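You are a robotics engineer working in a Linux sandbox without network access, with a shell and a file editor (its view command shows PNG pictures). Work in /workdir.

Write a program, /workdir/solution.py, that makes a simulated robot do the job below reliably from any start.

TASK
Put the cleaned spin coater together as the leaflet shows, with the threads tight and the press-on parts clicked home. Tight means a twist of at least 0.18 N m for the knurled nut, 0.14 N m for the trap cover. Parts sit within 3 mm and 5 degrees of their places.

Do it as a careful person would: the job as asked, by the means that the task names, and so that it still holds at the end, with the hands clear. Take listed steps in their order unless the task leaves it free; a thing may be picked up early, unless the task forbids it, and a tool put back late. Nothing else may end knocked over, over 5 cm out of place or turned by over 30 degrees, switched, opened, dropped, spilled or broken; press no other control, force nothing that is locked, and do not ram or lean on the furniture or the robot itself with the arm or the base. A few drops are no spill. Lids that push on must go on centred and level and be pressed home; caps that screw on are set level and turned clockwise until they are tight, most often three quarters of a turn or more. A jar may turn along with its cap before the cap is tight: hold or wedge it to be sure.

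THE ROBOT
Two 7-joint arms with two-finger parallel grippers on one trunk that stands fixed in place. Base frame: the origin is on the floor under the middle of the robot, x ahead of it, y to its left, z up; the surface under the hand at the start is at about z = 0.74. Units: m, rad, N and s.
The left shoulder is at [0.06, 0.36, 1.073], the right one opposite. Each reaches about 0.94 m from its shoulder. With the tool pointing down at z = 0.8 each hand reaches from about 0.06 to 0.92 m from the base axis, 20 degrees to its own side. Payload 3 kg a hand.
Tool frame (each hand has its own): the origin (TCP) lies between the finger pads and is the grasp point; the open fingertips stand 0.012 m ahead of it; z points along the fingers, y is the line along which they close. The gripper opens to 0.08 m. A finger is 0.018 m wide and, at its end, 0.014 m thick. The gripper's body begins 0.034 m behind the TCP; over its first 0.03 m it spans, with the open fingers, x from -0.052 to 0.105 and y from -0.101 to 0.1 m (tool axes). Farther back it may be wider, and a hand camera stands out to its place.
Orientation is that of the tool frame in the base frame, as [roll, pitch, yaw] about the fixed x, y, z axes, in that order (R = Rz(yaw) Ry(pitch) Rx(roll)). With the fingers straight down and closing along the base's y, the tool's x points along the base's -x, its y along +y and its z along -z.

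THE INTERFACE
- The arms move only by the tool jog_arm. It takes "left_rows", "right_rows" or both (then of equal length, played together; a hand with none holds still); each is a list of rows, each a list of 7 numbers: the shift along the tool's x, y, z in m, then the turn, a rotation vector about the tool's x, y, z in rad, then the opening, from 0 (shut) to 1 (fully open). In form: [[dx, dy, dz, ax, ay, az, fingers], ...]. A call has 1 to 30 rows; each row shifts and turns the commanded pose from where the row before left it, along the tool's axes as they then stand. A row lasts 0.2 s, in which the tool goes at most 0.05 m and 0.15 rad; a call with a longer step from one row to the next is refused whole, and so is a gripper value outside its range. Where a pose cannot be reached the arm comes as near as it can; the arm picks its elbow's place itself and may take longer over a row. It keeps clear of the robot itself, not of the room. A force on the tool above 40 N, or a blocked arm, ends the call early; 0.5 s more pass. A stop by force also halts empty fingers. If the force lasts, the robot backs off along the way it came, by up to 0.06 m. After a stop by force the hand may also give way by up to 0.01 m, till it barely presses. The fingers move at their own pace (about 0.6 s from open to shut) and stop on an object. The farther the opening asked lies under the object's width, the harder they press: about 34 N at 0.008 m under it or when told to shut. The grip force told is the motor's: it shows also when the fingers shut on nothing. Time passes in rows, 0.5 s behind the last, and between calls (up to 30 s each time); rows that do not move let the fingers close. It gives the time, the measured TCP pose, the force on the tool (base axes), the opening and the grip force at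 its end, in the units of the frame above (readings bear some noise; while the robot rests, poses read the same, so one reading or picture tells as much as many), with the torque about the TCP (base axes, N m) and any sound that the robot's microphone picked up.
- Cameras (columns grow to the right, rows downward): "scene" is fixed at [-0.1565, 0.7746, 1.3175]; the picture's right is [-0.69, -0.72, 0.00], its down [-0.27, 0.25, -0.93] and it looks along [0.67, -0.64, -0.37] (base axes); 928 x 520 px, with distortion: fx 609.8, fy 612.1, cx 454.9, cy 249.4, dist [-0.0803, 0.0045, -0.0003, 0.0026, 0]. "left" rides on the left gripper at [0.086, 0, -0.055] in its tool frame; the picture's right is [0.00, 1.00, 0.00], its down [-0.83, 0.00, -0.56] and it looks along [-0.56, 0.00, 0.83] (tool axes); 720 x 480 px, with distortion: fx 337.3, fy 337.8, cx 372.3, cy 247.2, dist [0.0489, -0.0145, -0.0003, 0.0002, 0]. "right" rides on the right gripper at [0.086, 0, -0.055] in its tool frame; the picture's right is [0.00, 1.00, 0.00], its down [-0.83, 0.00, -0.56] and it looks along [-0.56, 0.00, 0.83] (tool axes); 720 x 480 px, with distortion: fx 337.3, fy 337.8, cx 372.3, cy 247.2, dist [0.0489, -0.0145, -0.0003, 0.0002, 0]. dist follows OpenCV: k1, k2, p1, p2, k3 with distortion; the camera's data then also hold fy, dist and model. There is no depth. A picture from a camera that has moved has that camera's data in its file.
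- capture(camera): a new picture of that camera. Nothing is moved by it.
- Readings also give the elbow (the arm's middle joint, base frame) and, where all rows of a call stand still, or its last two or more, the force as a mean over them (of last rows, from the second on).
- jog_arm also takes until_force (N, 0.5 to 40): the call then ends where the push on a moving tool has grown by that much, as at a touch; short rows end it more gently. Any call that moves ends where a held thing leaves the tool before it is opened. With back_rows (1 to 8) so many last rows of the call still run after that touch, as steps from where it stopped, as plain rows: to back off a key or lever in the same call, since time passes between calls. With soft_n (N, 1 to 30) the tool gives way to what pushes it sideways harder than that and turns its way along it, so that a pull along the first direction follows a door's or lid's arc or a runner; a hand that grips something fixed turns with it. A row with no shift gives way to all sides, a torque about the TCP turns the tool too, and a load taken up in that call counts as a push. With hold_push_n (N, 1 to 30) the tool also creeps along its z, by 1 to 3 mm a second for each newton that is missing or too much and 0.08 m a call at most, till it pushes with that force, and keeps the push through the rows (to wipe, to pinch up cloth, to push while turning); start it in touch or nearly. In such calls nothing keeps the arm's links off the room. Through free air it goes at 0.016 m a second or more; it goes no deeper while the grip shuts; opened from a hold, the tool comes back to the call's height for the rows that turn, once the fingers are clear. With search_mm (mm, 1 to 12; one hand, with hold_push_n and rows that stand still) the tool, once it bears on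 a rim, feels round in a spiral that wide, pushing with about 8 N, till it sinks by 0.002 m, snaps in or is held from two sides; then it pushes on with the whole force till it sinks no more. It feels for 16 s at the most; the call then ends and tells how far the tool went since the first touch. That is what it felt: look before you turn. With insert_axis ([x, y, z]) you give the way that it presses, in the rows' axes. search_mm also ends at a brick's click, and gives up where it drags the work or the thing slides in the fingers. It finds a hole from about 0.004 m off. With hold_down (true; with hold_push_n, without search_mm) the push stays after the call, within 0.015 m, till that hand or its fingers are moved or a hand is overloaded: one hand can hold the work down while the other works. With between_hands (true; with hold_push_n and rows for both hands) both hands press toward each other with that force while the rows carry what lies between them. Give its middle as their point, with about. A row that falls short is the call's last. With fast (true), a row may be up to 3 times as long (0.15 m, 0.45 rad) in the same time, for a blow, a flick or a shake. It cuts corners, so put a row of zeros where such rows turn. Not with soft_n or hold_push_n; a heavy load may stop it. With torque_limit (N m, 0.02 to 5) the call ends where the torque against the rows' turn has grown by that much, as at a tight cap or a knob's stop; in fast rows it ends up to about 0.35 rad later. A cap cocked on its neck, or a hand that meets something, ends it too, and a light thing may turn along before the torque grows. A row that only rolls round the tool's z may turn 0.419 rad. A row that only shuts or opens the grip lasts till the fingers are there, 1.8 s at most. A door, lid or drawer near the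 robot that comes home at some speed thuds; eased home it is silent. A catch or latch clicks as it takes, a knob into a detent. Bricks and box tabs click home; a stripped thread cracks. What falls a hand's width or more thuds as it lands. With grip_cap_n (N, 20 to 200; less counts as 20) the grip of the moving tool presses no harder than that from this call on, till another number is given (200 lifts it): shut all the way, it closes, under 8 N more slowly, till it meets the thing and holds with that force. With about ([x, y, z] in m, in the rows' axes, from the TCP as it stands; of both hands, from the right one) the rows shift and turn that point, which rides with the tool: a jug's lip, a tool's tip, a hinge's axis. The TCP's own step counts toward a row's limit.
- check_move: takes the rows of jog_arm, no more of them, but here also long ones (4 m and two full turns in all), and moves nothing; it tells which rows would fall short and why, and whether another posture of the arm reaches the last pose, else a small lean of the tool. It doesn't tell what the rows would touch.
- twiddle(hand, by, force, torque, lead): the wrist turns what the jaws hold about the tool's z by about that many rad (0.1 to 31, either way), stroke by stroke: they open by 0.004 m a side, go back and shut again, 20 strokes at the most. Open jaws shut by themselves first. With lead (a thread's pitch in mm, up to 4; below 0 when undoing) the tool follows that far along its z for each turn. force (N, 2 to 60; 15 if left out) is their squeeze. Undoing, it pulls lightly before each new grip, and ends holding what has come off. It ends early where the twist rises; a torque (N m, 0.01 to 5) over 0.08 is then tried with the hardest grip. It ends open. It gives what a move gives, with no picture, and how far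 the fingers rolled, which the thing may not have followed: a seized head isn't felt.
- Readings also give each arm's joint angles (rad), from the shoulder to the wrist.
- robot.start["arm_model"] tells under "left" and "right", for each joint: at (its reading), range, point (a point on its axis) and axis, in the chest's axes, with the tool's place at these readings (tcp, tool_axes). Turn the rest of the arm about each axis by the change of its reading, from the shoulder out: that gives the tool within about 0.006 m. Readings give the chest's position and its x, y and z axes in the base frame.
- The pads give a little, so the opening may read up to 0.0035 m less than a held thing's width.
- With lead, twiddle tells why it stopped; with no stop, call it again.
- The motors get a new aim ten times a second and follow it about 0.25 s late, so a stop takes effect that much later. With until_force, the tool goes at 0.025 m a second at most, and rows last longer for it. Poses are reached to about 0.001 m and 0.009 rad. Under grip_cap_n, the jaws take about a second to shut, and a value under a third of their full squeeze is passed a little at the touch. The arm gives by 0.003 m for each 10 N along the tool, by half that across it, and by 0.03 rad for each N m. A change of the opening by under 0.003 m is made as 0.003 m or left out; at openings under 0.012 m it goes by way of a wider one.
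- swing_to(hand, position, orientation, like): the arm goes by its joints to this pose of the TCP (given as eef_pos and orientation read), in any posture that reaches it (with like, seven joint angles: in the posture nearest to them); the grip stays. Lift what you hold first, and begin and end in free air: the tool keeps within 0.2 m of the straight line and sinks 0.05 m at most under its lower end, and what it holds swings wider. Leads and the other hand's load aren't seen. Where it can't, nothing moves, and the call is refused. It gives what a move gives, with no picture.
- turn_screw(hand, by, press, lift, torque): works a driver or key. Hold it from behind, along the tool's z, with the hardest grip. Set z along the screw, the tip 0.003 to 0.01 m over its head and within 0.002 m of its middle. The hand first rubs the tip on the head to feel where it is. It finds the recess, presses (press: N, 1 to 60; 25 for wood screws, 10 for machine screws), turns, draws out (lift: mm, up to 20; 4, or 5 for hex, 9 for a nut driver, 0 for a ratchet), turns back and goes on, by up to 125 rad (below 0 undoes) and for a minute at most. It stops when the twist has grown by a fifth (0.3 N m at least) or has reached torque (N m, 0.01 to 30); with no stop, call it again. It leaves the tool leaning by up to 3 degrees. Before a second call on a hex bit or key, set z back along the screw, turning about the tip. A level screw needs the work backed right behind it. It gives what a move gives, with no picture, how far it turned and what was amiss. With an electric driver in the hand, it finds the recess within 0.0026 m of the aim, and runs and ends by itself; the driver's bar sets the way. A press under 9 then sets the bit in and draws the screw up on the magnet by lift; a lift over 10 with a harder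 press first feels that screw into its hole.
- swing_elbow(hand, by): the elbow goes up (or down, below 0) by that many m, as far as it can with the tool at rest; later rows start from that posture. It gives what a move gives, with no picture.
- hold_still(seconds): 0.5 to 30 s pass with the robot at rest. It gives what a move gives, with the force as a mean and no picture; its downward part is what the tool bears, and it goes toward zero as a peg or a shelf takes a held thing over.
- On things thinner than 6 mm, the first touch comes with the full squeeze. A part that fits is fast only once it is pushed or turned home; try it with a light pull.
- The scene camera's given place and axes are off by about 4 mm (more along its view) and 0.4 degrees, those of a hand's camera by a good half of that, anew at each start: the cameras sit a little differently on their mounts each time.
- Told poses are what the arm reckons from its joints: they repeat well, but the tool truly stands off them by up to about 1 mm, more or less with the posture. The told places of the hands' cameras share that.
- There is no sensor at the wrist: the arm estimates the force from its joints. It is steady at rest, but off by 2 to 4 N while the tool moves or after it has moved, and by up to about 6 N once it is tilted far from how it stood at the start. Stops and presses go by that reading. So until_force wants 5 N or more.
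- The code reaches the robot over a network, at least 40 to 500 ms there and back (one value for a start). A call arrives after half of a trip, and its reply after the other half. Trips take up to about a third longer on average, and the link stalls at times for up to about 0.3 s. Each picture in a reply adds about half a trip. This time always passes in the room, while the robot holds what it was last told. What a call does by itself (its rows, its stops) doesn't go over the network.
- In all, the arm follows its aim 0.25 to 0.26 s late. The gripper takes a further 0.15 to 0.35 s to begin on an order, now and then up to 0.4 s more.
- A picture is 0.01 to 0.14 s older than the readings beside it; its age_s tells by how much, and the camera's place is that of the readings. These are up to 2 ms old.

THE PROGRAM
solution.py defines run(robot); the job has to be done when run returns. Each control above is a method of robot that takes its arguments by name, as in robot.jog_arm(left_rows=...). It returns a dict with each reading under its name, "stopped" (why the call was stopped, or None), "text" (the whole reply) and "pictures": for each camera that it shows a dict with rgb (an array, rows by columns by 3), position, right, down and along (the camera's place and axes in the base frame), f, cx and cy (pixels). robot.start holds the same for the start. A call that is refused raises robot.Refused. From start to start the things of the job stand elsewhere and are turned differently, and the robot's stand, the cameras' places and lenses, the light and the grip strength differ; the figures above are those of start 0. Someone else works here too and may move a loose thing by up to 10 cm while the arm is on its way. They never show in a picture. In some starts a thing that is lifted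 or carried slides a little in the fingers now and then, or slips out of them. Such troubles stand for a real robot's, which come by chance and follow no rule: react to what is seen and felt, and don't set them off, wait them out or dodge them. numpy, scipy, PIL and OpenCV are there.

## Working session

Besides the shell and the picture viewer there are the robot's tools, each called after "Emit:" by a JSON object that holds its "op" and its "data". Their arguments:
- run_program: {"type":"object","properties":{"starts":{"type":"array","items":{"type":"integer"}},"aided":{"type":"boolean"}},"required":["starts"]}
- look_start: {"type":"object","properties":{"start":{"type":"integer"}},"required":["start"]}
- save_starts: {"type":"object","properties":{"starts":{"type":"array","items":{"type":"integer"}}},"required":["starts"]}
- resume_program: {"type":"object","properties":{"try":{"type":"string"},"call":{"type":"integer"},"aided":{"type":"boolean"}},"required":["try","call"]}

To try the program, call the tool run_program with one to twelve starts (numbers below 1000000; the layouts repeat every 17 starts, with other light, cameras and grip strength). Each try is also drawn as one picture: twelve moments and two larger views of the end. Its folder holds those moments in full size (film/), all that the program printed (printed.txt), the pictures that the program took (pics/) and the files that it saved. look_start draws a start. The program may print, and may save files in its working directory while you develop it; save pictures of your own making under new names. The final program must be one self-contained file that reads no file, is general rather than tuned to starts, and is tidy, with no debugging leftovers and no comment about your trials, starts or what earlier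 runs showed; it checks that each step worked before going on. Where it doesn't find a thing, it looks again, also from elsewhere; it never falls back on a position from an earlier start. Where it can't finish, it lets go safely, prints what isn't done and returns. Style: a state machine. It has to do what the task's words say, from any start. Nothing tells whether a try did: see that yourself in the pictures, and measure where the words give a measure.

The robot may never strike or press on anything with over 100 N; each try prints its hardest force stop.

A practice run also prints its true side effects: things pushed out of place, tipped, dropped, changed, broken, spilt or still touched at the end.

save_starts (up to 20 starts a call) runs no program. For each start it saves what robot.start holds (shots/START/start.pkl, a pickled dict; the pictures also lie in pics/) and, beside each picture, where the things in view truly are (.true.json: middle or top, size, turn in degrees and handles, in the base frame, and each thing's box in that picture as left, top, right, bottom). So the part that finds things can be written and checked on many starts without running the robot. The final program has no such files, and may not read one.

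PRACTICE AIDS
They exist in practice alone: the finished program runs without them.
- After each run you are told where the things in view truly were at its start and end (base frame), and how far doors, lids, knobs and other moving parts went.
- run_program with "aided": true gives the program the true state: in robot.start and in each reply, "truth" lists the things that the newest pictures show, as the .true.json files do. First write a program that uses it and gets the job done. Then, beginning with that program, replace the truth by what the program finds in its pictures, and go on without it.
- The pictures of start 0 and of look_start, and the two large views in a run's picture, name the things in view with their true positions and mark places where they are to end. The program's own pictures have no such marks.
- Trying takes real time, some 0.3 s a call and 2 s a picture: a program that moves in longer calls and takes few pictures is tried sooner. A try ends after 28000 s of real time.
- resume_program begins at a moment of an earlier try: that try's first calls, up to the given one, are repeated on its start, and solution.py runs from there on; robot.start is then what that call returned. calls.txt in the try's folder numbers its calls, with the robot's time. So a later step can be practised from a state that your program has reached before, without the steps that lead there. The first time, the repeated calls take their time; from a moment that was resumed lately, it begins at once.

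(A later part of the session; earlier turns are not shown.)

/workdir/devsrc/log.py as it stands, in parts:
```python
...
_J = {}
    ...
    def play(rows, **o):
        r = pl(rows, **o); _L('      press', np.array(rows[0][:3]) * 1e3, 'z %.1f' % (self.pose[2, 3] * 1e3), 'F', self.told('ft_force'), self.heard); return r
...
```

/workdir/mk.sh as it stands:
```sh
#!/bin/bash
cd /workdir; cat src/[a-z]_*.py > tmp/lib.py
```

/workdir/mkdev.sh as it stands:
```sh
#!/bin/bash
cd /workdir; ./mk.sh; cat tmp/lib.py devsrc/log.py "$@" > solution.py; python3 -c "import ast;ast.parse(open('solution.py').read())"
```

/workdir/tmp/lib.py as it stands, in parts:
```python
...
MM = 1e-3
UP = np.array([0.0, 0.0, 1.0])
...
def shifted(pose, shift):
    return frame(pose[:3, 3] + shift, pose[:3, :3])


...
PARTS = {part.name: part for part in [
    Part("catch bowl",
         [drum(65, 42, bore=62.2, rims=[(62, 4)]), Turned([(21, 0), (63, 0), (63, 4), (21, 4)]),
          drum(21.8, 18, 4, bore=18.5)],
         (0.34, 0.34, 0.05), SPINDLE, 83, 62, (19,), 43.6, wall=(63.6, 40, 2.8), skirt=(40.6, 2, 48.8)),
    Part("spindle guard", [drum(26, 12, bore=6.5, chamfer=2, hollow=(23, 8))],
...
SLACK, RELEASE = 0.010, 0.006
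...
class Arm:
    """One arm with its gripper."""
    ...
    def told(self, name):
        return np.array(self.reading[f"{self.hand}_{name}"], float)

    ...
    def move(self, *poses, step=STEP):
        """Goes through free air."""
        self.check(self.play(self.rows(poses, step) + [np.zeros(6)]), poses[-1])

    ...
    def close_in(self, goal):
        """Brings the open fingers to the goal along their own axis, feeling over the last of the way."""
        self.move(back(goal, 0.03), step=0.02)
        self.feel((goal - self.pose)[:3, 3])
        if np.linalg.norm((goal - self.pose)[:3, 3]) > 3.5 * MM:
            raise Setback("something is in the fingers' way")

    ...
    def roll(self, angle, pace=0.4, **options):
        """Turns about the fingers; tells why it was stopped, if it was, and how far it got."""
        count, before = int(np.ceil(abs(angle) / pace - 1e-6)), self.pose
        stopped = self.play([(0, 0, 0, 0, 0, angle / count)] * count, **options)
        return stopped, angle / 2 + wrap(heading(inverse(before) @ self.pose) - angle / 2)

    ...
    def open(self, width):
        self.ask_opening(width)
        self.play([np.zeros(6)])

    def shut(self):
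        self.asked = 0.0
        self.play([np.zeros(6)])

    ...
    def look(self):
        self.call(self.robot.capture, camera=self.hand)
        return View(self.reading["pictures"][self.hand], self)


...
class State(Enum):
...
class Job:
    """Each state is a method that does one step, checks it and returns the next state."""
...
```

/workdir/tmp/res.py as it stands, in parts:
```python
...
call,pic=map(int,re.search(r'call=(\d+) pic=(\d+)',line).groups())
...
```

```bash
cd /workdir; ls runs | tail -12; cat devsrc/x6.py; cat devsrc/log.py; cat tmp/res.py; cat runs/037*/printed.txt | cut -c1-220 | head -150
```

```text
032_start148
032_start151
033_start145
034_start145
035_start154
035_start155
035_start157
035_start158
035_start162
035_start164
036_start145
037_start145

def _choose(self):
    _J['j'] = self; _J['state'] = 'x'
    arm = self.arm; part = PARTS['knurled nut']; self.steps = []
    def tr():
        t = arm.reading['truth']; t = t['things'] if isinstance(t, dict) else t
        return [x['yaw'] for n in ('knurled nut', 'dispense arm') for x in t if x['name'] == n]
    arm.look(); arm.call(self.robot.capture, camera='scene'); print('start', tr())
    tool = shifted(arm.pose, -0.045 * UP); arm.close_in(tool)
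    def sweep(tag, steps, stop):
        arm.shut(); h0 = arm.pose; out = ['%.2f' % arm.told('torque')[2]]; y0 = tr()
        for a in steps:
            arm.play([(0, 0, 0, 0, 0, a)]); y = tr()
            out.append('%.0f:%.2f:%s' % (np.degrees(heading(inverse(h0) @ arm.pose)), arm.told('torque')[2], '/'.join('%.0f' % v for v in y)))
            if stop(y, y0, arm.told('torque')[2]): break
        arm.open(part.width * MM + SLACK); out.append('open %.2f %s' % (arm.told('torque')[2], tr())); arm.move(tool)
        print(tag, ' '.join(out))
    sweep('cw', [.04] * 12, lambda y, y0, m: m < -.25)
    sweep('ccw', [-.04] * 30, lambda y, y0, m: y and abs(y[0] - y0[0]) > 28)
    sweep('cw', [.04] * 35, lambda y, y0, m: m < -.25)
    return State.DONE
Job.choose = _choose


# ================= DEV ONLY =================
import time as _time, pickle as _pickle, traceback as _tb, sys as _sys, copy as _copy
np.set_printoptions(suppress=True, precision=1, linewidth=200)
_J = {}
def _L(*a):
    with open('log.txt', 'a') as f: print(*a, file=f)
def _clock():
    return max(a.reading.get('clock', 0) for a in _J['j'].arms)
_settle = settle
def settle(views, bodies, others, spreads, spans=None, pivot=None):
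    m, s = _settle(views, bodies, others, spreads, spans, pivot)
    who = _sys._getframe(1).f_code.co_name
    if who not in ('examine', 'find_resting', 'find_leaning', '<listcomp>'):
        p = frame(bodies[0].centre) if pivot is None else pivot
        d = inverse(p) @ m @ p
        n = sum(len(x.points) for x in sights_of(views, [b.moved(m) for b in bodies], others))
        _L('    fit', who, 'd', d[:3, 3] * 1e3, 'deg', np.degrees(turn_vector(d[:3, :3])), 'sup %.2f n %d' % (s, n))
    return m, s
_play = Arm.play
def _p(self, rows, **o):
    h0 = len(self.heard); r = _play(self, rows, **o); j = _J['j']; hd = self.heard[h0:]
    if o or r or hd:
        extra = ''
        if j.hold is not None and j.bench.base is not None:
            extra = 'foot %.1f off %s' % (j.foot, ((j.held.pose - j.bench.goal(j.part))[:2, 3] * 1e3))
        _L('    play', {k: v for k, v in o.items() if k != 'insert_axis'}, len(rows), extra, 'F', self.told('ft_force'), 'Mz %.2f' % self.told('torque')[2],
           'op %.1f' % (self.opening * 1e3), hd, (r or '')[:90].replace('stopped in ', '').replace('the force on the tool changed by as much as was asked', 'TOUCH'), '%.1f' % j.unscrewed if 'torque_limit' in o else '')
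    return r
Arm.play = _p
_call = Arm.call
def _cl(self, control, **a):
    _J['calls'] = _J.get('calls', 0) + 1
    return _call(self, control, **a)
Arm.call = _cl
_fr = find_fallen
def find_fallen(views, part, spot, others, span, thorough):
    b, m = _fr(views, part, spot, others, span, thorough)
    if b is not None and (_J.get('state') == 'seek' or m > .15): _L('    rest', part.name, b.centre * 1e3, 'tilt %.0f like %.2f' % (np.degrees(angle_between(b.pose[:3, 2], UP)), m))
    return b, m
_check = Arm.check
def _c(self, stopped, goal):
    e = np.linalg.norm((self.pose - goal)[:3, 3]); a = np.linalg.norm(turn_vector(self.pose[:3, :3].T @ goal[:3, :3]))
    if e > .003 or a > .02: _L('    MOVE ERR %.1f mm %.0f mrad' % (e * 1e3, a * 1e3), _sys._getframe(1).f_code.co_name, self.told('joint angles'), self.reading['text'][:400].replace('\n', ' ') if e > .008 else '')
    _check(self, stopped, goal)
Arm.check = _c
_swing = Arm.swing
def _sw(self, goal, posture):
    t = _clock(); q = self.told('joint angles'); h0 = len(self.heard)
    try: _swing(self, goal, posture)
    finally:
        d = np.abs(self.told('joint angles') - posture).max()
        if d > .3 or self.heard[h0:]: _L('    swing', 'dt %.1f dq %.1f off %.2f' % (_clock() - t, np.abs(q - posture).max(), d), q, self.told('joint angles'), posture, self.heard[h0:])
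Arm.swing = _sw
_nt = Job.note
def _n2(self, s):
    _L('  !!NOTE', self.part.name if self.steps else '', _J['state'], s); return _nt(self, s)
Job.note = _n2
_look = Arm.look
def _lk(self):
    v = _look(self); j = _J['j']; _J['pics'] = _J.get('pics', 0) + 1
    _J.setdefault('meta', []).append(dict(n=_J['pics'], state=_J['state'], part=j.part.name if j.steps else None, tool=self.pose, opening=self.opening, hand=self.hand, mount=self.mount.copy(),
        hold=j.hold, base=j.bench.base and j.bench.base.pose, mounted=_copy.deepcopy(j.bench.mounted), loose={k: b.pose for k, b in j.bench.loose.items()}, truth=self.reading.get('truth'), surr=[({id(LEAFLET): 'L', id(STAND): 'S', id(LINER_BOX): 'B'}[id(b.solids)], b.pose) for b in j.bench.surroundings]))
    tr = self.reading.get('truth')
    if tr and j.steps and _J['state'] not in ('survey', 'calibrate', 'seek'):
        tr = tr['things'] if isinstance(tr, dict) else tr
        t = [x for x in tr if x['name'] == {'lid': 'coater lid'}.get(j.part.name, j.part.name)]
        if t and j.hold is not None:
            sk = j.held; c = carry(sk.pose, (lambda q: (q.min(0) + q.max(0)) / 2)(Body(sk.solids, np.eye(4)).skin))
            _L('    truth-held', (np.array(t[0]['centre']) - c) * 1e3, 'tilt', t[0].get('tilt'))
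    return v
Arm.look = _lk
def _wrap(name):
    f = getattr(Job, name)
    def g(self):
        _J['j'] = self; _J['state'] = name; t = _time.time()
        _L('%s %s t=%.0f call=%d pic=%d' % (name.upper(), self.part.name if self.steps else '', _clock(), _J.get('calls', 0), _J.get('pics', 0)))
        try: r = f(self)
        except (Setback, self.robot.Refused) as e: raise
        except Exception: _L(_tb.format_exc()); _pickle.dump(_J.get('meta'), open('meta.pkl', 'wb')); raise
        if name == 'choose' and r is State.APPROACH:
            p = self.plan; _L('    plan', p.arm.hand, 'tilt %.0f' % np.degrees(np.arcsin(p.pick.poses[0][2, 0])), 'room %.1f' % (p.pick.room * 1e3), self.part.name, 'final', p.target and p.target.final, 'q', p.pick.posture, 'cpu %.0f' % (_time.time() - t))
        if name in ('grasp', 'take'): _L('    hold', self.hold[:3, 3] * 1e3, 'op %.1f' % (self.arm.opening * 1e3), 'gf', self.arm.told('gripper_force'))
        if name == 'choose' and r is State.SHOVE: _L('    shove', self.push.arm.hand, self.push.shift * 1e3, 'op', self.push.opening * 1e3, 'room %.1f' % (self.push.way.room * 1e3))
        if name == 'offer': _L('    meet', self.way.poses[0][:3, 3] * 1e3, self.way.poses[0][:3, 2] * 10, self.handover.pick.poses[0][:3, 2] * 10, 'final', self.handover.target.final, 'cpu %.0f' % (_time.time() - t))
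        if name == 'bring': _L('    room %.1f' % (self.way.room * 1e3), 'q', self.arm.told('joint angles'), 'planned', self.way.posture)
        if name == 'inspect' and self.bench.mounted:
            k = list(self.bench.mounted)[-1]; _L('    mounted', k, (self.bench.mounted[k] - PARTS[k].home)[:3, 3] * 1e3, '%.1f' % np.degrees(heading(self.bench.mounted[k])) if PARTS[k].offsets else '')
        if name == 'calibrate':
            for a in self.arms: _L('    mount', a.hand, a.mount[:3, 3] * 1e3, turn_vector(a.mount[:3, :3]) * 1e3)
        if name == 'find':
            import resource; _L('    rss', resource.getrusage(0).ru_maxrss // 1024, 'cpu %.0f' % _time.process_time())
            _L('    missing', [p.name for p in self.steps if p.name not in self.bench.loose], len(self.bench.surroundings), 'base', self.bench.base.pose[:3, 3] * 1e3, '%.1f' % np.degrees(heading(self.bench.base.pose)))
        if name in ('finish', 'recover', 'choose'): _pickle.dump(_J.get('meta'), open('meta.pkl', 'wb'))
        return r
    setattr(Job, name, g)
for _s in State:
    if _s is not State.DONE: _wrap(_s.name.lower())
_pr = Arm.press
def _prs(self, force, depth):
    pl = self.play
    def play(rows, **o):
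        r = pl(rows, **o); _L('      press', np.array(rows[0][:3]) * 1e3, 'z %.1f' % (self.pose[2, 3] * 1e3), 'F', self.told('ft_force'), self.heard); return r
    self.play = play
    try: _pr(self, force, depth)
    finally: del self.play
Arm.press = _prs
_ms = Job.measure_swing
def _m2(self):
    a = _ms(self); _L('    swing aside %.1f' % (a * 1e3)); return a
Job.measure_swing = _m2
_lk0 = Arm.look
def _lk2(self):
    v = _lk0(self); tr = self.reading.get('truth')
    if tr:
        tr = tr['things'] if isinstance(tr, dict) else tr
        _L('    TRUE', [(x['name'][-4:], x['centre'], x['yaw'], x.get('tilt')) for x in tr if x['name'] in ('knurled nut', 'dispense arm', 'syringe filter', 'resist syringe') and x['centre'][2] > .85])
    return v
Arm.look = _lk2
# res.py RUN 'regex of state line' [nth] [steps] [extra dev files...] -> builds solution.py that resumes there; prints the call
import sys,re,pickle,base64,subprocess
run,pat=sys.argv[1:3]; nth=int(sys.argv[3]); steps=int(sys.argv[4])
line=[l for l in open(f'runs/{run}/log.txt') if re.match(pat,l)][nth]
call,pic=map(int,re.search(r'call=(\d+) pic=(\d+)',line).groups())
M=pickle.load(open(f'runs/{run}/meta.pkl','rb')); m=M[min(pic,len(M)-1)]
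st=pickle.load(open('shots/0/start.pkl','rb'))
S=dict(m=m,mounts={x['hand']:x['mount'] for x in M[:pic+1]},state=line.split()[0],steps=steps,start={k:st[k] for k in('arm_model','chest position','chest axes')})
m['truth']=None
open('tmp/res_dev.py','w').write('''
import base64 as _b64
def run(robot):
    S = _pickle.loads(_b64.b64decode(%r)); m = S['m']
    for k, v in S['start'].items(): robot.start.setdefault(k, v)
    j = Job(robot); b = j.bench; j.calibrated = True; j.surveys = 1
    b.base = Body(HOUSING + FIXTURES, m['base']); b.surroundings = [Body({'L': LEAFLET, 'S': STAND, 'B': LINER_BOX}[k], p) for k, p in m['surr']]
    b.loose = {k: Body(PARTS[k].solids, p) for k, p in m['loose'].items()}; b.mounted = dict(m['mounted'])
    j.steps = [p for p in j.steps if p.name not in b.mounted][:S['steps']]; j.part = j.steps[0]
    for a in j.arms:
        a.mount = S['mounts'][a.hand]; a.asked = min(a.opening, .08)
        if not j.is_parked(a): j.arm = a
    j.run(State[S['state']])
'''%base64.b64encode(pickle.dumps(S)))
subprocess.run(['./mkdev.sh','tmp/res_dev.py',*sys.argv[5:]]); print(line)
start [145.0, -88.0]
cw 0.30 2:0.37:145/-88 4:0.20:145/-89 6:0.26:145/-89 9:0.23:144/-89 11:0.31:144/-89 14:0.17:144/-89 16:0.10:144/-89 18:0.04:144/-89 21:-0.02:144/-89 23:-0.03:144/-89 25:0.17:144/-89 27:0.25:144/-89 open 0.15 [144.0, -89.
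ccw 0.02 -2:-0.05:144/-89 -5:0.09:144/-89 -7:0.15:144/-89 -9:-0.06:144/-89 -11:-0.19:145/-88 -14:-0.18:147/-88 -16:-0.08:149/-88 -18:-0.13:151/-88 -20:-0.17:153/-88 -23:-0.08:156/-88 -25:0.01:158/-88 -28:-0.08:160/-87 -3
cw 0.09 2:0.17:171/-87 5:0.08:169/-87 7:0.06:166/-87 9:0.08:164/-87 12:0.22:162/-87 14:0.23:159/-87 16:0.17:157/-88 18:0.20:155/-88 21:0.34:153/-88 23:0.11:151/-88 25:0.34:148/-88 27:0.37:146/-88 29:0.39:144/-88 32:0.38:
The spin coater is put together.
```

```bash
cd /workdir; grep -n "def strokes" -A42 src/g_planner.py
```

```text
574:    def strokes(self, arm, part, goal):
575-        """The longest free turn of the upright tool round a threaded part: first pose, posture, angle."""
576-        bodies, hand = self.around(arm, part.name), hand_points(part.width * MM + SLACK)
577-        pace = np.radians(7.5)
578-        tool = goal @ frame(part.grips[0] * MM * UP, DOWN)
579-        (middle,), _ = arm.postures([tool])
580-        rolls = np.arange(arm.linkage.low[6] + 0.1, arm.linkage.high[6] - 0.1, pace)
581-        sense = np.sign(arm.linkage.axes[6] @ arm.linkage.tool[:3, 2])
582-        rolls = rolls[::int(sense)]
583-        tools = [tool @ upright(0, 0, 0, sense * (roll - middle[6])) for roll in rolls]
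584-        joints, reached = arm.postures(tools, [(*middle[:6], roll) for roll in rolls])
585-        longest, run = [], []
586-        for index, pose in enumerate(tools):
587-            free = reached[index] and min(hand_room(hand, pose, [], bodies),
588-                                          forearm_room(arm, joints[index], bodies)) > 5 * MM
589-            run = run + [index] if free else []
590-            longest = max(longest, run, key=len)
591-        return (tools[longest[0]], joints[longest[0]], pace * (len(longest) - 1)) if longest else None
592-
593-    def travel(self, arm, goal, posture=None, load=np.zeros((0, 3)), but=None):
594-        """Raises the tool no more than it takes to clear everything, swings over, and comes down."""
595-        if posture is None:
596-            (posture,), _ = arm.postures([goal])
597-        other = self.other(arm)
598-        bodies = self.around(arm, but, hand_body(other.pose, other.opening)) if self.bench.base else []
599-        points, routes = np.vstack([hand_points(arm.opening)[::2], load]), []
600-        leaflet_known = any(body.solids is LEAFLET for body in self.bench.surroundings)
601-        lowest = min(arm.pose[2, 3], goal[2, 3]) if leaflet_known else HIGH
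602-        for height in np.arange(lowest, HIGH + 0.19, 0.03):
603-            start, first, _ = lifted(arm, arm.pose, arm.told("joint angles"), height)
604-            end, last, reached = lifted(arm, goal, posture, height)
605-            joints = np.linspace(first, last, int(np.abs(last - first).max() / 0.05) + 2)
606-            slants = [np.linspace(low, high, 9)[1:] for low, high in ((arm.pose, start), (goal, end))
607-                      if np.linalg.norm((high - low)[:2, 3]) > MM]
608-            swept = spread(itertools.chain(arm.linkage.poses(joints), *slants), points)
609-            room = min(clearance(swept, bodies), forearm_room(arm, joints, bodies), swept[:, 2].min() - TABLE)
610-            if reached:
611-                routes.append((room, start, end, last))
612-                if room > 0.025:
613-                    break
614-        room, start, end, last = max(routes, key=lambda route: route[0], default=(0, goal, goal, posture))
615-        if room < 5 * MM:
616-            raise Setback("there is no free way for the arm")
```

```bash
cd /workdir; cat runs/037*/printed.txt; ls runs/037* runs/036*; grep -n "TRUE\|^[A-Z]\|torque_limit" runs/036*/log.txt | cut -c1-260 | head -150
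```

```text
start [145.0, -88.0]
cw 0.30 2:0.37:145/-88 4:0.20:145/-89 6:0.26:145/-89 9:0.23:144/-89 11:0.31:144/-89 14:0.17:144/-89 16:0.10:144/-89 18:0.04:144/-89 21:-0.02:144/-89 23:-0.03:144/-89 25:0.17:144/-89 27:0.25:144/-89 open 0.15 [144.0, -89.0]
ccw 0.02 -2:-0.05:144/-89 -5:0.09:144/-89 -7:0.15:144/-89 -9:-0.06:144/-89 -11:-0.19:145/-88 -14:-0.18:147/-88 -16:-0.08:149/-88 -18:-0.13:151/-88 -20:-0.17:153/-88 -23:-0.08:156/-88 -25:0.01:158/-88 -28:-0.08:160/-87 -30:-0.06:163/-87 -32:0.01:165/-87 -34:-0.10:168/-87 -37:0.18:170/-87 -39:0.03:172/-87 -41:-0.03:174/-87 open -0.01 [174.0, -87.0]
cw 0.09 2:0.17:171/-87 5:0.08:169/-87 7:0.06:166/-87 9:0.08:164/-87 12:0.22:162/-87 14:0.23:159/-87 16:0.17:157/-88 18:0.20:155/-88 21:0.34:153/-88 23:0.11:151/-88 25:0.34:148/-88 27:0.37:146/-88 29:0.39:144/-88 32:0.38:144/-89 34:0.51:144/-89 36:0.36:143/-89 39:0.26:143/-89 41:0.20:143/-89 43:0.33:143/-89 46:0.20:143/-89 48:0.15:143/-89 50:0.26:143/-89 53:0.12:143/-89 55:0.20:143/-89 58:0.07:143/-89 60:0.06:143/-89 62:0.08:143/-89 64:0.18:143/-89 66:0.41:143/-89 68:0.47:142/-89 70:0.39:142/-89 73:0.30:142/-89 75:0.47:142/-89 78:0.24:142/-89 80:0.30:141/-89 open 0.03 [141.0, -89.0]
The spin coater is put together.
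runs/036_start145:
calls.txt
film
film.png
log.txt
meta.pkl
pics
printed.txt
solution.py

runs/037_start145:
calls.txt
film
film.png
log.txt
pics
printed.txt
solution.py
1:CHOOSE syringe filter t=1528 call=0 pic=0
3:APPROACH syringe filter t=1528 call=0 pic=0
4:    TRUE [(' arm', [0.579, 0.148, 0.919], -88.0, 0), (' nut', [0.58, 0.096, 0.935], 145.0, 0)]
6:GRASP syringe filter t=1545 call=10 pic=1
8:    TRUE [(' arm', [0.579, 0.148, 0.919], -88.0, 0), (' nut', [0.58, 0.096, 0.935], 145.0, 0)]
10:    TRUE [(' arm', [0.579, 0.148, 0.919], -88.0, 0), (' nut', [0.58, 0.096, 0.935], 145.0, 0)]
13:BRING syringe filter t=1554 call=16 pic=3
15:    TRUE [(' arm', [0.579, 0.148, 0.919], -88.0, 0), ('lter', [0.574, 0.215, 1.004], -11.0, 0), (' nut', [0.58, 0.096, 0.935], 145.0, 0)]
23:INSERT syringe filter t=1559 call=20 pic=4
27:RELEASE syringe filter t=1586 call=27 pic=4
29:INSPECT syringe filter t=1590 call=29 pic=4
30:    TRUE [(' arm', [0.579, 0.148, 0.919], -88.0, 0), ('lter', [0.578, 0.2, 0.925], -9.0, 1), (' nut', [0.58, 0.096, 0.935], 146.0, 0)]
34:CHOOSE syringe filter t=1590 call=30 pic=5
36:APPROACH resist syringe t=1590 call=30 pic=5
37:    TRUE [(' arm', [0.579, 0.148, 0.919], -88.0, 0), ('lter', [0.578, 0.2, 0.925], -9.0, 1), (' nut', [0.58, 0.096, 0.935], 146.0, 0)]
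39:GRASP resist syringe t=1602 call=35 pic=6
41:    TRUE [(' arm', [0.579, 0.148, 0.919], -88.0, 0), ('lter', [0.578, 0.2, 0.925], -9.0, 1), (' nut', [0.58, 0.096, 0.935], 146.0, 0)]
43:    TRUE [(' arm', [0.579, 0.148, 0.919], -88.0, 0), ('lter', [0.578, 0.2, 0.925], -9.0, 1), (' nut', [0.58, 0.096, 0.935], 146.0, 0)]
46:BRING resist syringe t=1610 call=41 pic=8
48:    TRUE [(' arm', [0.579, 0.148, 0.919], -88.0, 0), ('lter', [0.578, 0.2, 0.925], -9.0, 1), (' nut', [0.58, 0.096, 0.935], 146.0, 0), ('inge', [0.602, 0.088, 1.027], 37.0, 0)]
55:RECOVER resist syringe t=1618 call=45 pic=9
56:BRING resist syringe t=1619 call=46 pic=9
58:    TRUE [(' arm', [0.579, 0.148, 0.919], -88.0, 0), ('lter', [0.578, 0.2, 0.925], -9.0, 1), (' nut', [0.58, 0.096, 0.935], 146.0, 0), ('inge', [0.602, 0.088, 1.027], 37.0, 0)]
65:RECOVER resist syringe t=1622 call=49 pic=10
66:BRING resist syringe t=1624 call=50 pic=10
68:    TRUE [(' arm', [0.579, 0.148, 0.919], -88.0, 0), ('lter', [0.578, 0.2, 0.925], -9.0, 1), (' nut', [0.58, 0.096, 0.935], 146.0, 0), ('inge', [0.602, 0.088, 1.028], 37.0, 0)]
75:RECOVER resist syringe t=1626 call=53 pic=11
76:BRING resist syringe t=1629 call=54 pic=11
78:    TRUE [(' arm', [0.579, 0.148, 0.919], -88.0, 0), ('lter', [0.578, 0.2, 0.925], -9.0, 1), (' nut', [0.58, 0.096, 0.935], 146.0, 0)]
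84:BRING resist syringe t=1637 call=58 pic=12
86:    TRUE [(' arm', [0.579, 0.148, 0.919], -88.0, 0), ('lter', [0.578, 0.2, 0.925], -9.0, 1), (' nut', [0.58, 0.096, 0.935], 146.0, 0)]
92:INSERT resist syringe t=1640 call=61 pic=13
94:RELEASE resist syringe t=1646 call=65 pic=13
95:INSPECT resist syringe t=1649 call=67 pic=13
97:SURVEY resist syringe t=1649 call=67 pic=13
98:    TRUE [(' arm', [0.579, 0.148, 0.919], -88.0, 0), ('lter', [0.578, 0.2, 0.925], -9.0, 1), (' nut', [0.58, 0.096, 0.935], 146.0, 0)]
99:    TRUE [(' arm', [0.579, 0.148, 0.919], -88.0, 0), ('lter', [0.578, 0.2, 0.925], -9.0, 1), (' nut', [0.58, 0.096, 0.935], 146.0, 0)]
100:    TRUE [(' arm', [0.579, 0.148, 0.919], -88.0, 0), ('lter', [0.578, 0.2, 0.925], -9.0, 1), (' nut', [0.58, 0.096, 0.935], 146.0, 0)]
101:    TRUE [(' arm', [0.579, 0.148, 0.919], -88.0, 0), ('lter', [0.578, 0.2, 0.925], -9.0, 1), (' nut', [0.58, 0.096, 0.935], 146.0, 0)]
102:    TRUE [(' arm', [0.579, 0.148, 0.919], -88.0, 0), ('lter', [0.578, 0.2, 0.925], -9.0, 1), (' nut', [0.58, 0.096, 0.935], 146.0, 0)]
103:    TRUE [(' arm', [0.579, 0.148, 0.919], -88.0, 0), ('lter', [0.578, 0.2, 0.925], -9.0, 1), (' nut', [0.58, 0.096, 0.935], 146.0, 0)]
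104:    TRUE [(' arm', [0.579, 0.148, 0.919], -88.0, 0), ('lter', [0.578, 0.2, 0.925], -9.0, 1), (' nut', [0.58, 0.096, 0.935], 146.0, 0)]
105:    TRUE [(' arm', [0.579, 0.148, 0.919], -88.0, 0), ('lter', [0.578, 0.2, 0.925], -9.0, 1), (' nut', [0.58, 0.096, 0.935], 146.0, 0)]
106:    TRUE [(' arm', [0.579, 0.148, 0.919], -88.0, 0), ('lter', [0.578, 0.2, 0.925], -9.0, 1), (' nut', [0.58, 0.096, 0.935], 146.0, 0)]
107:    TRUE [(' arm', [0.579, 0.148, 0.919], -88.0, 0), ('lter', [0.578, 0.2, 0.925], -9.0, 1), (' nut', [0.58, 0.096, 0.935], 146.0, 0)]
108:    TRUE [(' arm', [0.579, 0.148, 0.919], -88.0, 0), ('lter', [0.578, 0.2, 0.925], -9.0, 1), (' nut', [0.58, 0.096, 0.935], 146.0, 0)]
109:    TRUE [(' arm', [0.579, 0.148, 0.919], -88.0, 0), ('lter', [0.578, 0.2, 0.925], -9.0, 1), (' nut', [0.58, 0.096, 0.935], 146.0, 0)]
110:    TRUE [(' arm', [0.579, 0.148, 0.919], -88.0, 0), ('lter', [0.578, 0.2, 0.925], -9.0, 1), (' nut', [0.58, 0.096, 0.935], 146.0, 0)]
111:    TRUE [(' arm', [0.579, 0.148, 0.919], -88.0, 0), ('lter', [0.578, 0.2, 0.925], -9.0, 1), (' nut', [0.58, 0.096, 0.935], 146.0, 0)]
112:    TRUE [(' arm', [0.579, 0.148, 0.919], -88.0, 0), ('lter', [0.578, 0.2, 0.925], -9.0, 1), (' nut', [0.58, 0.096, 0.935], 146.0, 0)]
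113:    TRUE [(' arm', [0.579, 0.148, 0.919], -88.0, 0), ('lter', [0.578, 0.2, 0.925], -9.0, 1), (' nut', [0.58, 0.096, 0.935], 146.0, 0)]
114:    TRUE [(' arm', [0.579, 0.148, 0.919], -88.0, 0), ('lter', [0.578, 0.2, 0.925], -9.0, 1), (' nut', [0.58, 0.096, 0.935], 146.0, 0)]
115:    TRUE [(' arm', [0.579, 0.148, 0.919], -88.0, 0), ('lter', [0.578, 0.2, 0.925], -9.0, 1), (' nut', [0.58, 0.096, 0.935], 146.0, 0)]
117:FIND resist syringe t=1743 call=136 pic=31
123:SEEK resist syringe t=1743 call=136 pic=31
124:    TRUE [(' arm', [0.579, 0.148, 0.919], -88.0, 0), ('lter', [0.578, 0.2, 0.925], -9.0, 1), (' nut', [0.58, 0.096, 0.935], 146.0, 0)]
125:    TRUE [(' arm', [0.579, 0.148, 0.919], -88.0, 0), ('lter', [0.578, 0.2, 0.925], -9.0, 1), (' nut', [0.58, 0.096, 0.935], 146.0, 0)]
126:    TRUE [(' arm', [0.579, 0.148, 0.919], -88.0, 0), ('lter', [0.578, 0.2, 0.925], -9.0, 1), (' nut', [0.58, 0.096, 0.935], 146.0, 0)]
127:    TRUE [(' arm', [0.579, 0.148, 0.919], -88.0, 0), ('lter', [0.578, 0.2, 0.925], -9.0, 1), (' nut', [0.58, 0.096, 0.935], 146.0, 0)]
128:    TRUE [(' arm', [0.579, 0.148, 0.919], -88.0, 0), ('lter', [0.578, 0.2, 0.925], -9.0, 1), (' nut', [0.58, 0.096, 0.935], 146.0, 0)]
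130:SEEK resist syringe t=1798 call=152 pic=36
131:CHOOSE resist syringe t=1798 call=152 pic=36
133:APPROACH resist syringe t=1798 call=152 pic=36
134:    TRUE [(' arm', [0.579, 0.148, 0.919], -88.0, 0), ('lter', [0.578, 0.2, 0.925], -9.0, 1), (' nut', [0.58, 0.096, 0.935], 146.0, 0)]
137:GRASP resist syringe t=1835 call=156 pic=37
139:    TRUE [(' arm', [0.579, 0.148, 0.919], -88.0, 0), ('lter', [0.578, 0.2, 0.925], -9.0, 1), (' nut', [0.58, 0.096, 0.935], 146.0, 0)]
141:    TRUE [(' arm', [0.579, 0.148, 0.919], -88.0, 0), ('lter', [0.578, 0.2, 0.925], -9.0, 1), (' nut', [0.58, 0.096, 0.935], 146.0, 0)]
144:BRING resist syringe t=1843 call=162 pic=39
146:    TRUE [(' arm', [0.579, 0.148, 0.919], -88.0, 0), ('lter', [0.578, 0.2, 0.925], -9.0, 1), (' nut', [0.58, 0.096, 0.935], 146.0, 0), ('inge', [0.468, 0.237, 1.038], -83.0, 1)]
152:BRING resist syringe t=1853 call=168 pic=40
154:    TRUE [(' arm', [0.579, 0.148, 0.919], -88.0, 0), ('lter', [0.578, 0.2, 0.925], -9.0, 1), (' nut', [0.58, 0.096, 0.935], 146.0, 0), ('inge', [0.468, 0.238, 1.038], -84.0, 2)]
162:INSERT resist syringe t=1856 call=171 pic=41
171:RELEASE resist syringe t=1876 call=182 pic=41
172:INSPECT resist syringe t=1880 call=184 pic=41
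173:    TRUE [(' arm', [0.579, 0.148, 0.919], -89.0, 0), ('lter', [0.578, 0.201, 0.923], -5.0, 0), (' nut', [0.58, 0.096, 0.935], 146.0, 0), ('inge', [0.578, 0.201, 0.974], -83.0, 0)]
177:ALIGN resist syringe t=1880 call=185 pic=42
178:    TRUE [(' arm', [0.579, 0.148, 0.919], -89.0, 0), ('lter', [0.578, 0.201, 0.923], -5.0, 0), (' nut', [0.58, 0.096, 0.935], 146.0, 0), ('inge', [0.578, 0.201, 0.974], -83.0, 0)]
179:    TRUE [(' arm', [0.579, 0.148, 0.919], -89.0, 0), ('lter', [0.578, 0.201, 0.923], -5.0, 0), (' nut', [0.58, 0.096, 0.935], 146.0, 0), ('inge', [0.578, 0.201, 0.974], -83.0, 0)]
180:    TRUE [(' arm', [0.579, 0.148, 0.919], -89.0, 0), ('lter', [0.578, 0.201, 0.923], -5.0, 0), (' nut', [0.58, 0.096, 0.935], 146.0, 0), ('inge', [0.578, 0.201, 0.974], -83.0, 0)]
181:    TRUE [(' arm', [0.579, 0.148, 0.919], -89.0, 0), ('lter', [0.578, 0.201, 0.923], -5.0, 0), (' nut', [0.58, 0.096, 0.935], 146.0, 0), ('inge', [0.578, 0.201, 0.974], -83.0, 0)]
182:    TRUE [(' arm', [0.579, 0.148, 0.919], -89.0, 0), ('lter', [0.578, 0.201, 0.923], -5.0, 0), (' nut', [0.58, 0.096, 0.935], 146.0, 0), ('inge', [0.578, 0.201, 0.974], -83.0, 0)]
187:    TRUE [(' arm', [0.579, 0.148, 0.919], -88.0, 0), ('lter', [0.577, 0.2, 0.923], -5.0, 0), (' nut', [0.58, 0.096, 0.935], 146.0, 0), ('inge', [0.577, 0.2, 0.974], -83.0, 0)]
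188:    TRUE [(' arm', [0.579, 0.148, 0.919], -88.0, 0), ('lter', [0.577, 0.2, 0.923], -5.0, 0), (' nut', [0.58, 0.096, 0.935], 146.0, 0), ('inge', [0.577, 0.2, 0.974], -83.0, 0)]
189:    TRUE [(' arm', [0.579, 0.148, 0.919], -88.0, 0), ('lter', [0.577, 0.2, 0.923], -5.0, 0), (' nut', [0.58, 0.096, 0.935], 146.0, 0), ('inge', [0.577, 0.2, 0.974], -83.0, 0)]
190:    TRUE [(' arm', [0.579, 0.148, 0.919], -88.0, 0), ('lter', [0.577, 0.2, 0.923], -5.0, 0), (' nut', [0.58, 0.096, 0.935], 146.0, 0), ('inge', [0.577, 0.2, 0.974], -83.0, 0)]
191:    TRUE [(' arm', [0.579, 0.148, 0.919], -88.0, 0), ('lter', [0.577, 0.2, 0.923], -5.0, 0), (' nut', [0.58, 0.096, 0.935], 146.0, 0), ('inge', [0.577, 0.2, 0.974], -83.0, 0)]
196:    TRUE [(' arm', [0.578, 0.148, 0.919], -88.0, 0), ('lter', [0.576, 0.2, 0.923], -3.0, 0), (' nut', [0.58, 0.096, 0.935], 146.0, 0), ('inge', [0.577, 0.2, 0.974], -81.0, 0)]
197:    TRUE [(' arm', [0.578, 0.148, 0.919], -88.0, 0), ('lter', [0.576, 0.2, 0.923], -3.0, 0), (' nut', [0.58, 0.096, 0.935], 146.0, 0), ('inge', [0.577, 0.2, 0.974], -81.0, 0)]
198:    TRUE [(' arm', [0.578, 0.148, 0.919], -88.0, 0), ('lter', [0.576, 0.2, 0.923], -3.0, 0), (' nut', [0.58, 0.096, 0.935], 146.0, 0), ('inge', [0.577, 0.2, 0.974], -81.0, 0)]
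199:    TRUE [(' arm', [0.578, 0.148, 0.919], -88.0, 0), ('lter', [0.576, 0.2, 0.923], -3.0, 0), (' nut', [0.58, 0.096, 0.935], 146.0, 0), ('inge', [0.577, 0.2, 0.974], -81.0, 0)]
200:    TRUE [(' arm', [0.578, 0.148, 0.919], -88.0, 0), ('lter', [0.576, 0.2, 0.923], -3.0, 0), (' nut', [0.58, 0.096, 0.935], 146.0, 0), ('inge', [0.577, 0.2, 0.974], -81.0, 0)]
205:    TRUE [(' arm', [0.578, 0.148, 0.919], -88.0, 0), ('lter', [0.576, 0.201, 0.923], -2.0, 0), (' nut', [0.58, 0.096, 0.935], 147.0, 0), ('inge', [0.576, 0.201, 0.974], -80.0, 0)]
206:    TRUE [(' arm', [0.578, 0.148, 0.919], -88.0, 0), ('lter', [0.576, 0.201, 0.923], -2.0, 0), (' nut', [0.58, 0.096, 0.935], 147.0, 0), ('inge', [0.576, 0.201, 0.974], -80.0, 0)]
207:    TRUE [(' arm', [0.578, 0.148, 0.919], -88.0, 0), ('lter', [0.576, 0.201, 0.923], -2.0, 0), (' nut', [0.58, 0.096, 0.935], 147.0, 0), ('inge', [0.576, 0.201, 0.974], -80.0, 0)]
208:    TRUE [(' arm', [0.578, 0.148, 0.919], -88.0, 0), ('lter', [0.576, 0.201, 0.923], -2.0, 0), (' nut', [0.58, 0.096, 0.935], 147.0, 0), ('inge', [0.576, 0.201, 0.974], -80.0, 0)]
209:    TRUE [(' arm', [0.578, 0.148, 0.919], -88.0, 0), ('lter', [0.576, 0.201, 0.923], -2.0, 0), (' nut', [0.58, 0.096, 0.935], 147.0, 0), ('inge', [0.576, 0.201, 0.974], -80.0, 0)]
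213:CHOOSE resist syringe t=2039 call=279 pic=62
215:APPROACH syringe head t=2039 call=279 pic=62
216:    TRUE [(' arm', [0.578, 0.148, 0.919], -88.0, 0), ('lter', [0.576, 0.201, 0.923], -2.0, 0), (' nut', [0.58, 0.096, 0.935], 147.0, 0), ('inge', [0.576, 0.201, 0.974], -80.0, 0)]
218:GRASP syringe head t=2048 call=283 pic=63
220:    TRUE [(' arm', [0.578, 0.148, 0.919], -88.0, 0), ('lter', [0.576, 0.201, 0.923], -2.0, 0), (' nut', [0.58, 0.096, 0.935], 147.0, 0), ('inge', [0.576, 0.201, 0.974], -80.0, 0)]
222:    TRUE [(' arm', [0.578, 0.148, 0.919], -88.0, 0), ('lter', [0.576, 0.201, 0.923], -2.0, 0), (' nut', [0.58, 0.096, 0.935], 147.0, 0), ('inge', [0.576, 0.201, 0.974], -80.0, 0)]
225:BRING syringe head t=2056 call=289 pic=65
226:    TRUE [(' arm', [0.578, 0.148, 0.919], -88.0, 0), ('lter', [0.576, 0.201, 0.923], -2.0, 0), (' nut', [0.58, 0.096, 0.935], 147.0, 0), ('inge', [0.576, 0.201, 0.974], -80.0, 0)]
234:INSERT syringe head t=2065 call=294 pic=66
243:RELEASE syringe head t=2078 call=304 pic=66
244:INSPECT syringe head t=2081 call=306 pic=66
245:    TRUE [(' arm', [0.578, 0.148, 0.919], -88.0, 0), ('lter', [0.575, 0.201, 0.923], -2.0, 0), (' nut', [0.58, 0.096, 0.935], 147.0, 0), ('inge', [0.575, 0.201, 0.974], -80.0, 0)]
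249:CHOOSE  t=2081 call=307 pic=67
250:FINISH  t=2081 call=307 pic=67
```

```bash
cd /workdir; cp -r src src_ctx12_align; rm -r src; cp -r src_final src
python3 - <<'E'
s=open('devsrc/log.py').read()
a=s.index("_ms = Job.measure_swing"); b=s.index("_lk0 = Arm.look")
open('devsrc/log.py','w').write(s[:a]+s[b:])
E
cat > devsrc/x7.py <<'E'

def _choose(self):
    _J['j'] = self; _J['state'] = 'x'
    arm = self.arm; part = PARTS['knurled nut']; self.steps = []
    def tr():
        t = arm.reading['truth']; t = t['things'] if isinstance(t, dict) else t
        return '/'.join('%.0f' % x['yaw'] for n in ('knurled nut', 'dispense arm') for x in t if x['name'] == n)
    M = lambda: arm.told('torque')[2]
    W = part.width * MM + SLACK
    arm.look(); arm.call(self.robot.capture, camera='scene'); print('start', tr())
    for k in range(4):
        arm.roll(.12 * (-1) ** k, .06); o = [M()]
        arm.play([np.zeros(6)]); o.append(M())
        arm.play(np.zeros((5, 6))); o.append(M())
        arm.open(W + .01 * (k % 2 == 0)); o.append(M())
        arm.call(self.robot.hold_still, seconds=1); o.append(M())
        print('air', ' '.join('%.3f' % v for v in o))
    print(arm.reading['text'])
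    tool = shifted(arm.pose, -0.045 * UP); arm.close_in(tool)
    def stroke(tag, angle, pace, **o):
        arm.move(tool); m0 = M(); arm.shut(); m1 = M(); y = tr()
        st, turned = arm.roll(angle, pace, **o); a = M(); op = arm.opening; gf = arm.told('gripper_force')
        arm.play(np.zeros((3, 6))); b = M()
        arm.open(W); c = M()
        arm.play(np.zeros((3, 6))); d = M()
        print(tag, y, '-> %s turned %.0f stop %d op %.1f gf %.0f | %.2f %.2f | %.2f %.2f | %.2f %.2f | twist %.2f %.2f' % (tr(), np.degrees(turned), bool(st), op * 1e3, gf, m0, m1, a, b, c, d, a - c, b - d))
    for k in range(3): stroke('ccw', -.24, .06)
    for k in range(8): stroke('cw', .12, .06)
    for k in range(5): stroke('lim', .7, .06, torque_limit=.4)
    for k in range(5): stroke('short', .24, .06)
    for k in range(3): stroke('long', 1.5, .06)
    for k in range(3): stroke('short', .24, .06)
    return State.DONE
Job.choose = _choose
E
./mk.sh; python3 tmp/res.py 032_start145 'CHOOSE knurled nut t=1528' 0 3 devsrc/x7.py; grep -h "torque_limit" runs/032_start1{36,39,45}/log.txt | cut -c1-200 | awk '{print}' | tail -70
```

```text
CHOOSE knurled nut t=1528 call=869 pic=174

    play {'torque_limit': 0.4} 1  F [0.4 1.7 2.7] Mz 0.04 op 25.8   16.4
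    play {'torque_limit': 0.4} 1  F [-0.6  0.  -0.6] Mz 0.20 op 25.3   16.0
    play {'torque_limit': 0.4} 1  F [-1.5  2.2 -0.1] Mz 0.18 op 26.2   15.6
    play {'torque_limit': 0.4} 1  F [-2.   0.3  1.2] Mz 0.05 op 25.6   15.2
    play {'torque_limit': 0.4} 1  F [-0.4  3.  -0.7] Mz 0.08 op 25.6   14.8
    play {'torque_limit': 0.4} 1  F [-4.2 -0.6  0.1] Mz 0.12 op 26.1   14.4
    play {'torque_limit': 0.4} 1  F [ 4.3  4.7 -0.2] Mz 0.11 op 25.3   14.0
    play {'torque_limit': 0.4} 1  F [ 1.1 -0.3 -0.9] Mz 0.20 op 26.1   13.6
    play {'torque_limit': 0.4} 1  F [-0.6  0.   0.4] Mz 0.26 op 26.0   13.2
    play {'torque_limit': 0.4} 1  F [ 1.2  2.8 -1.2] Mz 0.14 op 25.3   12.8
    play {'torque_limit': 0.4} 1  F [-2.4  1.8 -0.8] Mz 0.12 op 26.2   12.4
    play {'torque_limit': 0.4} 1  F [-1.5  1.4  0.2] Mz 0.03 op 25.6   12.1
    play {'torque_limit': 0.4} 1  F [0.5 2.2 0.1] Mz 0.18 op 25.6   11.7
    play {'torque_limit': 0.4} 1  F [ 2.6  0.7 -0.8] Mz 0.05 op 26.1   11.3
    play {'torque_limit': 0.4} 1  F [-0.6  0.4 -1.2] Mz 0.05 op 25.2   10.9
    play {'torque_limit': 0.4} 1  F [-0.5  1.2 -0.9] Mz 0.06 op 26.1   10.5
    play {'torque_limit': 0.4} 1  F [-1.9  2.5 -0.2] Mz 0.17 op 26.1   10.1
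    play {'torque_limit': 0.4} 1  F [-3.4  3.6  0.2] Mz 0.15 op 25.3   9.7
    play {'torque_limit': 0.4} 1  F [ 0.2  2.9 -0.5] Mz 0.10 op 26.2   9.3
    play {'torque_limit': 0.4} 1  F [-3.2  4.7 -3.1] Mz 0.11 op 25.6   8.9
    play {'torque_limit': 0.4} 1  F [ 2.5  3.3 -1. ] Mz 0.14 op 25.6   8.5
    play {'torque_limit': 0.4} 1  F [0.3 2.8 0. ] Mz 0.05 op 26.2   8.1
    play {'torque_limit': 0.4} 1  F [-3.4 -0.2 -0.3] Mz 0.13 op 25.3   7.7
    play {'torque_limit': 0.4} 1  F [ 0.8  3.8 -1.4] Mz 0.05 op 26.1   7.3
    play {'torque_limit': 0.4} 1  F [ 1.7 -1.2 -1.1] Mz 0.10 op 26.0   6.9
    play {'torque_limit': 0.4} 1  F [ 2.3 -0.8 -1.2] Mz 0.07 op 25.3   6.5
    play {'torque_limit': 0.4} 1  F [-0.2  1.8  1. ] Mz 0.05 op 26.1   6.1
    play {'torque_limit': 0.4} 1  F [-1.2  2.1 -1.6] Mz 0.18 op 25.8   5.7
    play {'torque_limit': 0.4} 1  F [ 0.3  1.8 -1.1] Mz 0.02 op 25.3   5.3
    play {'torque_limit': 0.4} 1  F [ 0.2  2.1 -1.5] Mz 0.00 op 26.0   4.9
    play {'torque_limit': 0.4} 1  F [ 0.3  1.6 -0.9] Mz 0.13 op 26.0   4.5
    play {'torque_limit': 0.4} 1  F [ 1.1  3.1 -0.5] Mz 0.06 op 25.3   4.2
    play {'torque_limit': 0.4} 1  F [0.  2.4 0.7] Mz 0.11 op 26.1   3.8
    play {'torque_limit': 0.4} 1  F [-3.6  4.  -0.8] Mz 0.15 op 26.0   3.4
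    play {'torque_limit': 0.4} 7  F [ 0.8  2.8 -0.8] Mz 0.12 op 25.3   3.0
    play {'torque_limit': 0.4} 7  F [-0.6  2.4 -2.3] Mz 0.20 op 26.2   2.6
    play {'torque_limit': 0.4} 7  F [ 0.1  0.4 -0.1] Mz 0.19 op 26.0   2.2
    play {'torque_limit': 0.4} 7  F [ 0.3 -0.9 -0.5] Mz 0.14 op 25.3   1.8
    play {'torque_limit': 0.4} 7  F [-0.6  2.8 -1. ] Mz 0.16 op 26.1   1.4
    play {'torque_limit': 0.4} 7  F [-1.2  0.9 -1. ] Mz 0.29 op 25.3   1.0
    play {'torque_limit': 0.4} 7  F [-0.3  0.9  0.5] Mz -0.05 op 25.3   0.6
    play {'torque_limit': 0.4} 7  F [-1.1  1.5  1.9] Mz 0.13 op 25.3   0.2
    play {'torque_limit': 0.4} 7  F [0.1 1.3 0.8] Mz 0.10 op 25.6   -0.2
    play {'torque_limit': 0.4} 7  F [-0.7  2.3 -1.4] Mz 0.11 op 26.0  row 3 (right hand): the torque grew by the amount asked; the commanded pose is  -0.6
    play {'torque_limit': 0.4} 7  F [ 0.   1.7 -3.1] Mz 0.21 op 25.6   -0.6
    play {'torque_limit': 0.4} 7  F [ 0.2  5.5 -0.2] Mz 0.07 op 25.8   -1.0
    play {'torque_limit': 0.4} 7  F [-1.7  1.5 -0.6] Mz 0.37 op 25.8  row 2 (right hand): the torque grew by the amount asked; the commanded pose is  -1.4
    play {'torque_limit': 0.4} 6  F [1.5 3.  0.4] Mz 0.01 op 36.0   18.8
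    play {'torque_limit': 0.4} 6  F [2.1 5.4 0.8] Mz -0.05 op 36.3   16.8
    play {'torque_limit': 0.4} 6  F [-0.8  1.7 -0.2] Mz 0.01 op 35.6   14.7
    play {'torque_limit': 0.4} 6  F [1.9 3.3 0.8] Mz -0.06 op 36.0   12.6
    play {'torque_limit': 0.4} 6  F [ 2.8  3.  -0.6] Mz -0.03 op 36.3   10.5
    play {'torque_limit': 0.4} 6  F [2.4 0.3 0.1] Mz 0.07 op 35.6   8.4
    play {'torque_limit': 0.4} 6  F [-4.1  0.   1.6] Mz 0.00 op 36.0   6.3
    play {'torque_limit': 0.4} 6  F [0.7 3.6 1.2] Mz 0.04 op 36.3   4.2
    play {'torque_limit': 0.4} 30  F [ 1.1  4.8 -1.1] Mz 0.03 op 35.6   2.1
    play {'torque_limit': 0.4} 17  F [-0.1  2.3 -0.2] Mz -0.02 op 36.0  row 7 (right hand): the torque grew by the amount asked; the commanded pose is  0.3
    play {'torque_limit': 0.4} 12  F [-1.   2.5 -0.6] Mz -0.10 op 35.6  row 3 (right hand): the torque grew by the amount asked; the commanded pose is  -0.1
    play {'torque_limit': 0.4} 12  F [ 7.1 -1.8 -0.9] Mz 0.02 op 25.1   37.7
    play {'torque_limit': 0.4} 12  F [ 8.1  0.3 -0.2] Mz 0.14 op 26.1   33.0
    play {'torque_limit': 0.4} 12  F [ 6.6 -0.4  1.2] Mz 0.06 op 25.4   28.3
    play {'torque_limit': 0.4} 12  F [ 1.6 -0.5  0.5] Mz 0.21 op 26.1   23.6
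    play {'torque_limit': 0.4} 12  F [ 6.4 -1.3  2. ] Mz 0.12 op 25.4   18.8
    play {'torque_limit': 0.4} 12  F [ 8.7 -1.5  0.9] Mz 0.05 op 26.1   14.1
    play {'torque_limit': 0.4} 12  F [ 8.9 -1.7  0.6] Mz 0.07 op 25.1   9.4
    play {'torque_limit': 0.4} 7  F [6.3 0.  1.6] Mz 0.17 op 26.1   4.7
    play {'torque_limit': 0.4} 30  F [ 0.7 -1.2  0.3] Mz -0.07 op 25.7   2.0
    play {'torque_limit': 0.4} 15  F [ 3.2 -2.3  0.3] Mz 0.10 op 25.4   0.2
    play {'torque_limit': 0.4} 12  F [ 1.2 -1.2  0.3] Mz -0.22 op 25.4  row 9 (left hand): the torque grew by the amount asked; the commanded pose is n -0.7
    play {'torque_limit': 0.4} 12  F [ 2.  -1.3 -1. ] Mz -0.23 op 25.1  row 10 (left hand): the torque grew by the amount asked; the commanded pose is  -1.1
```

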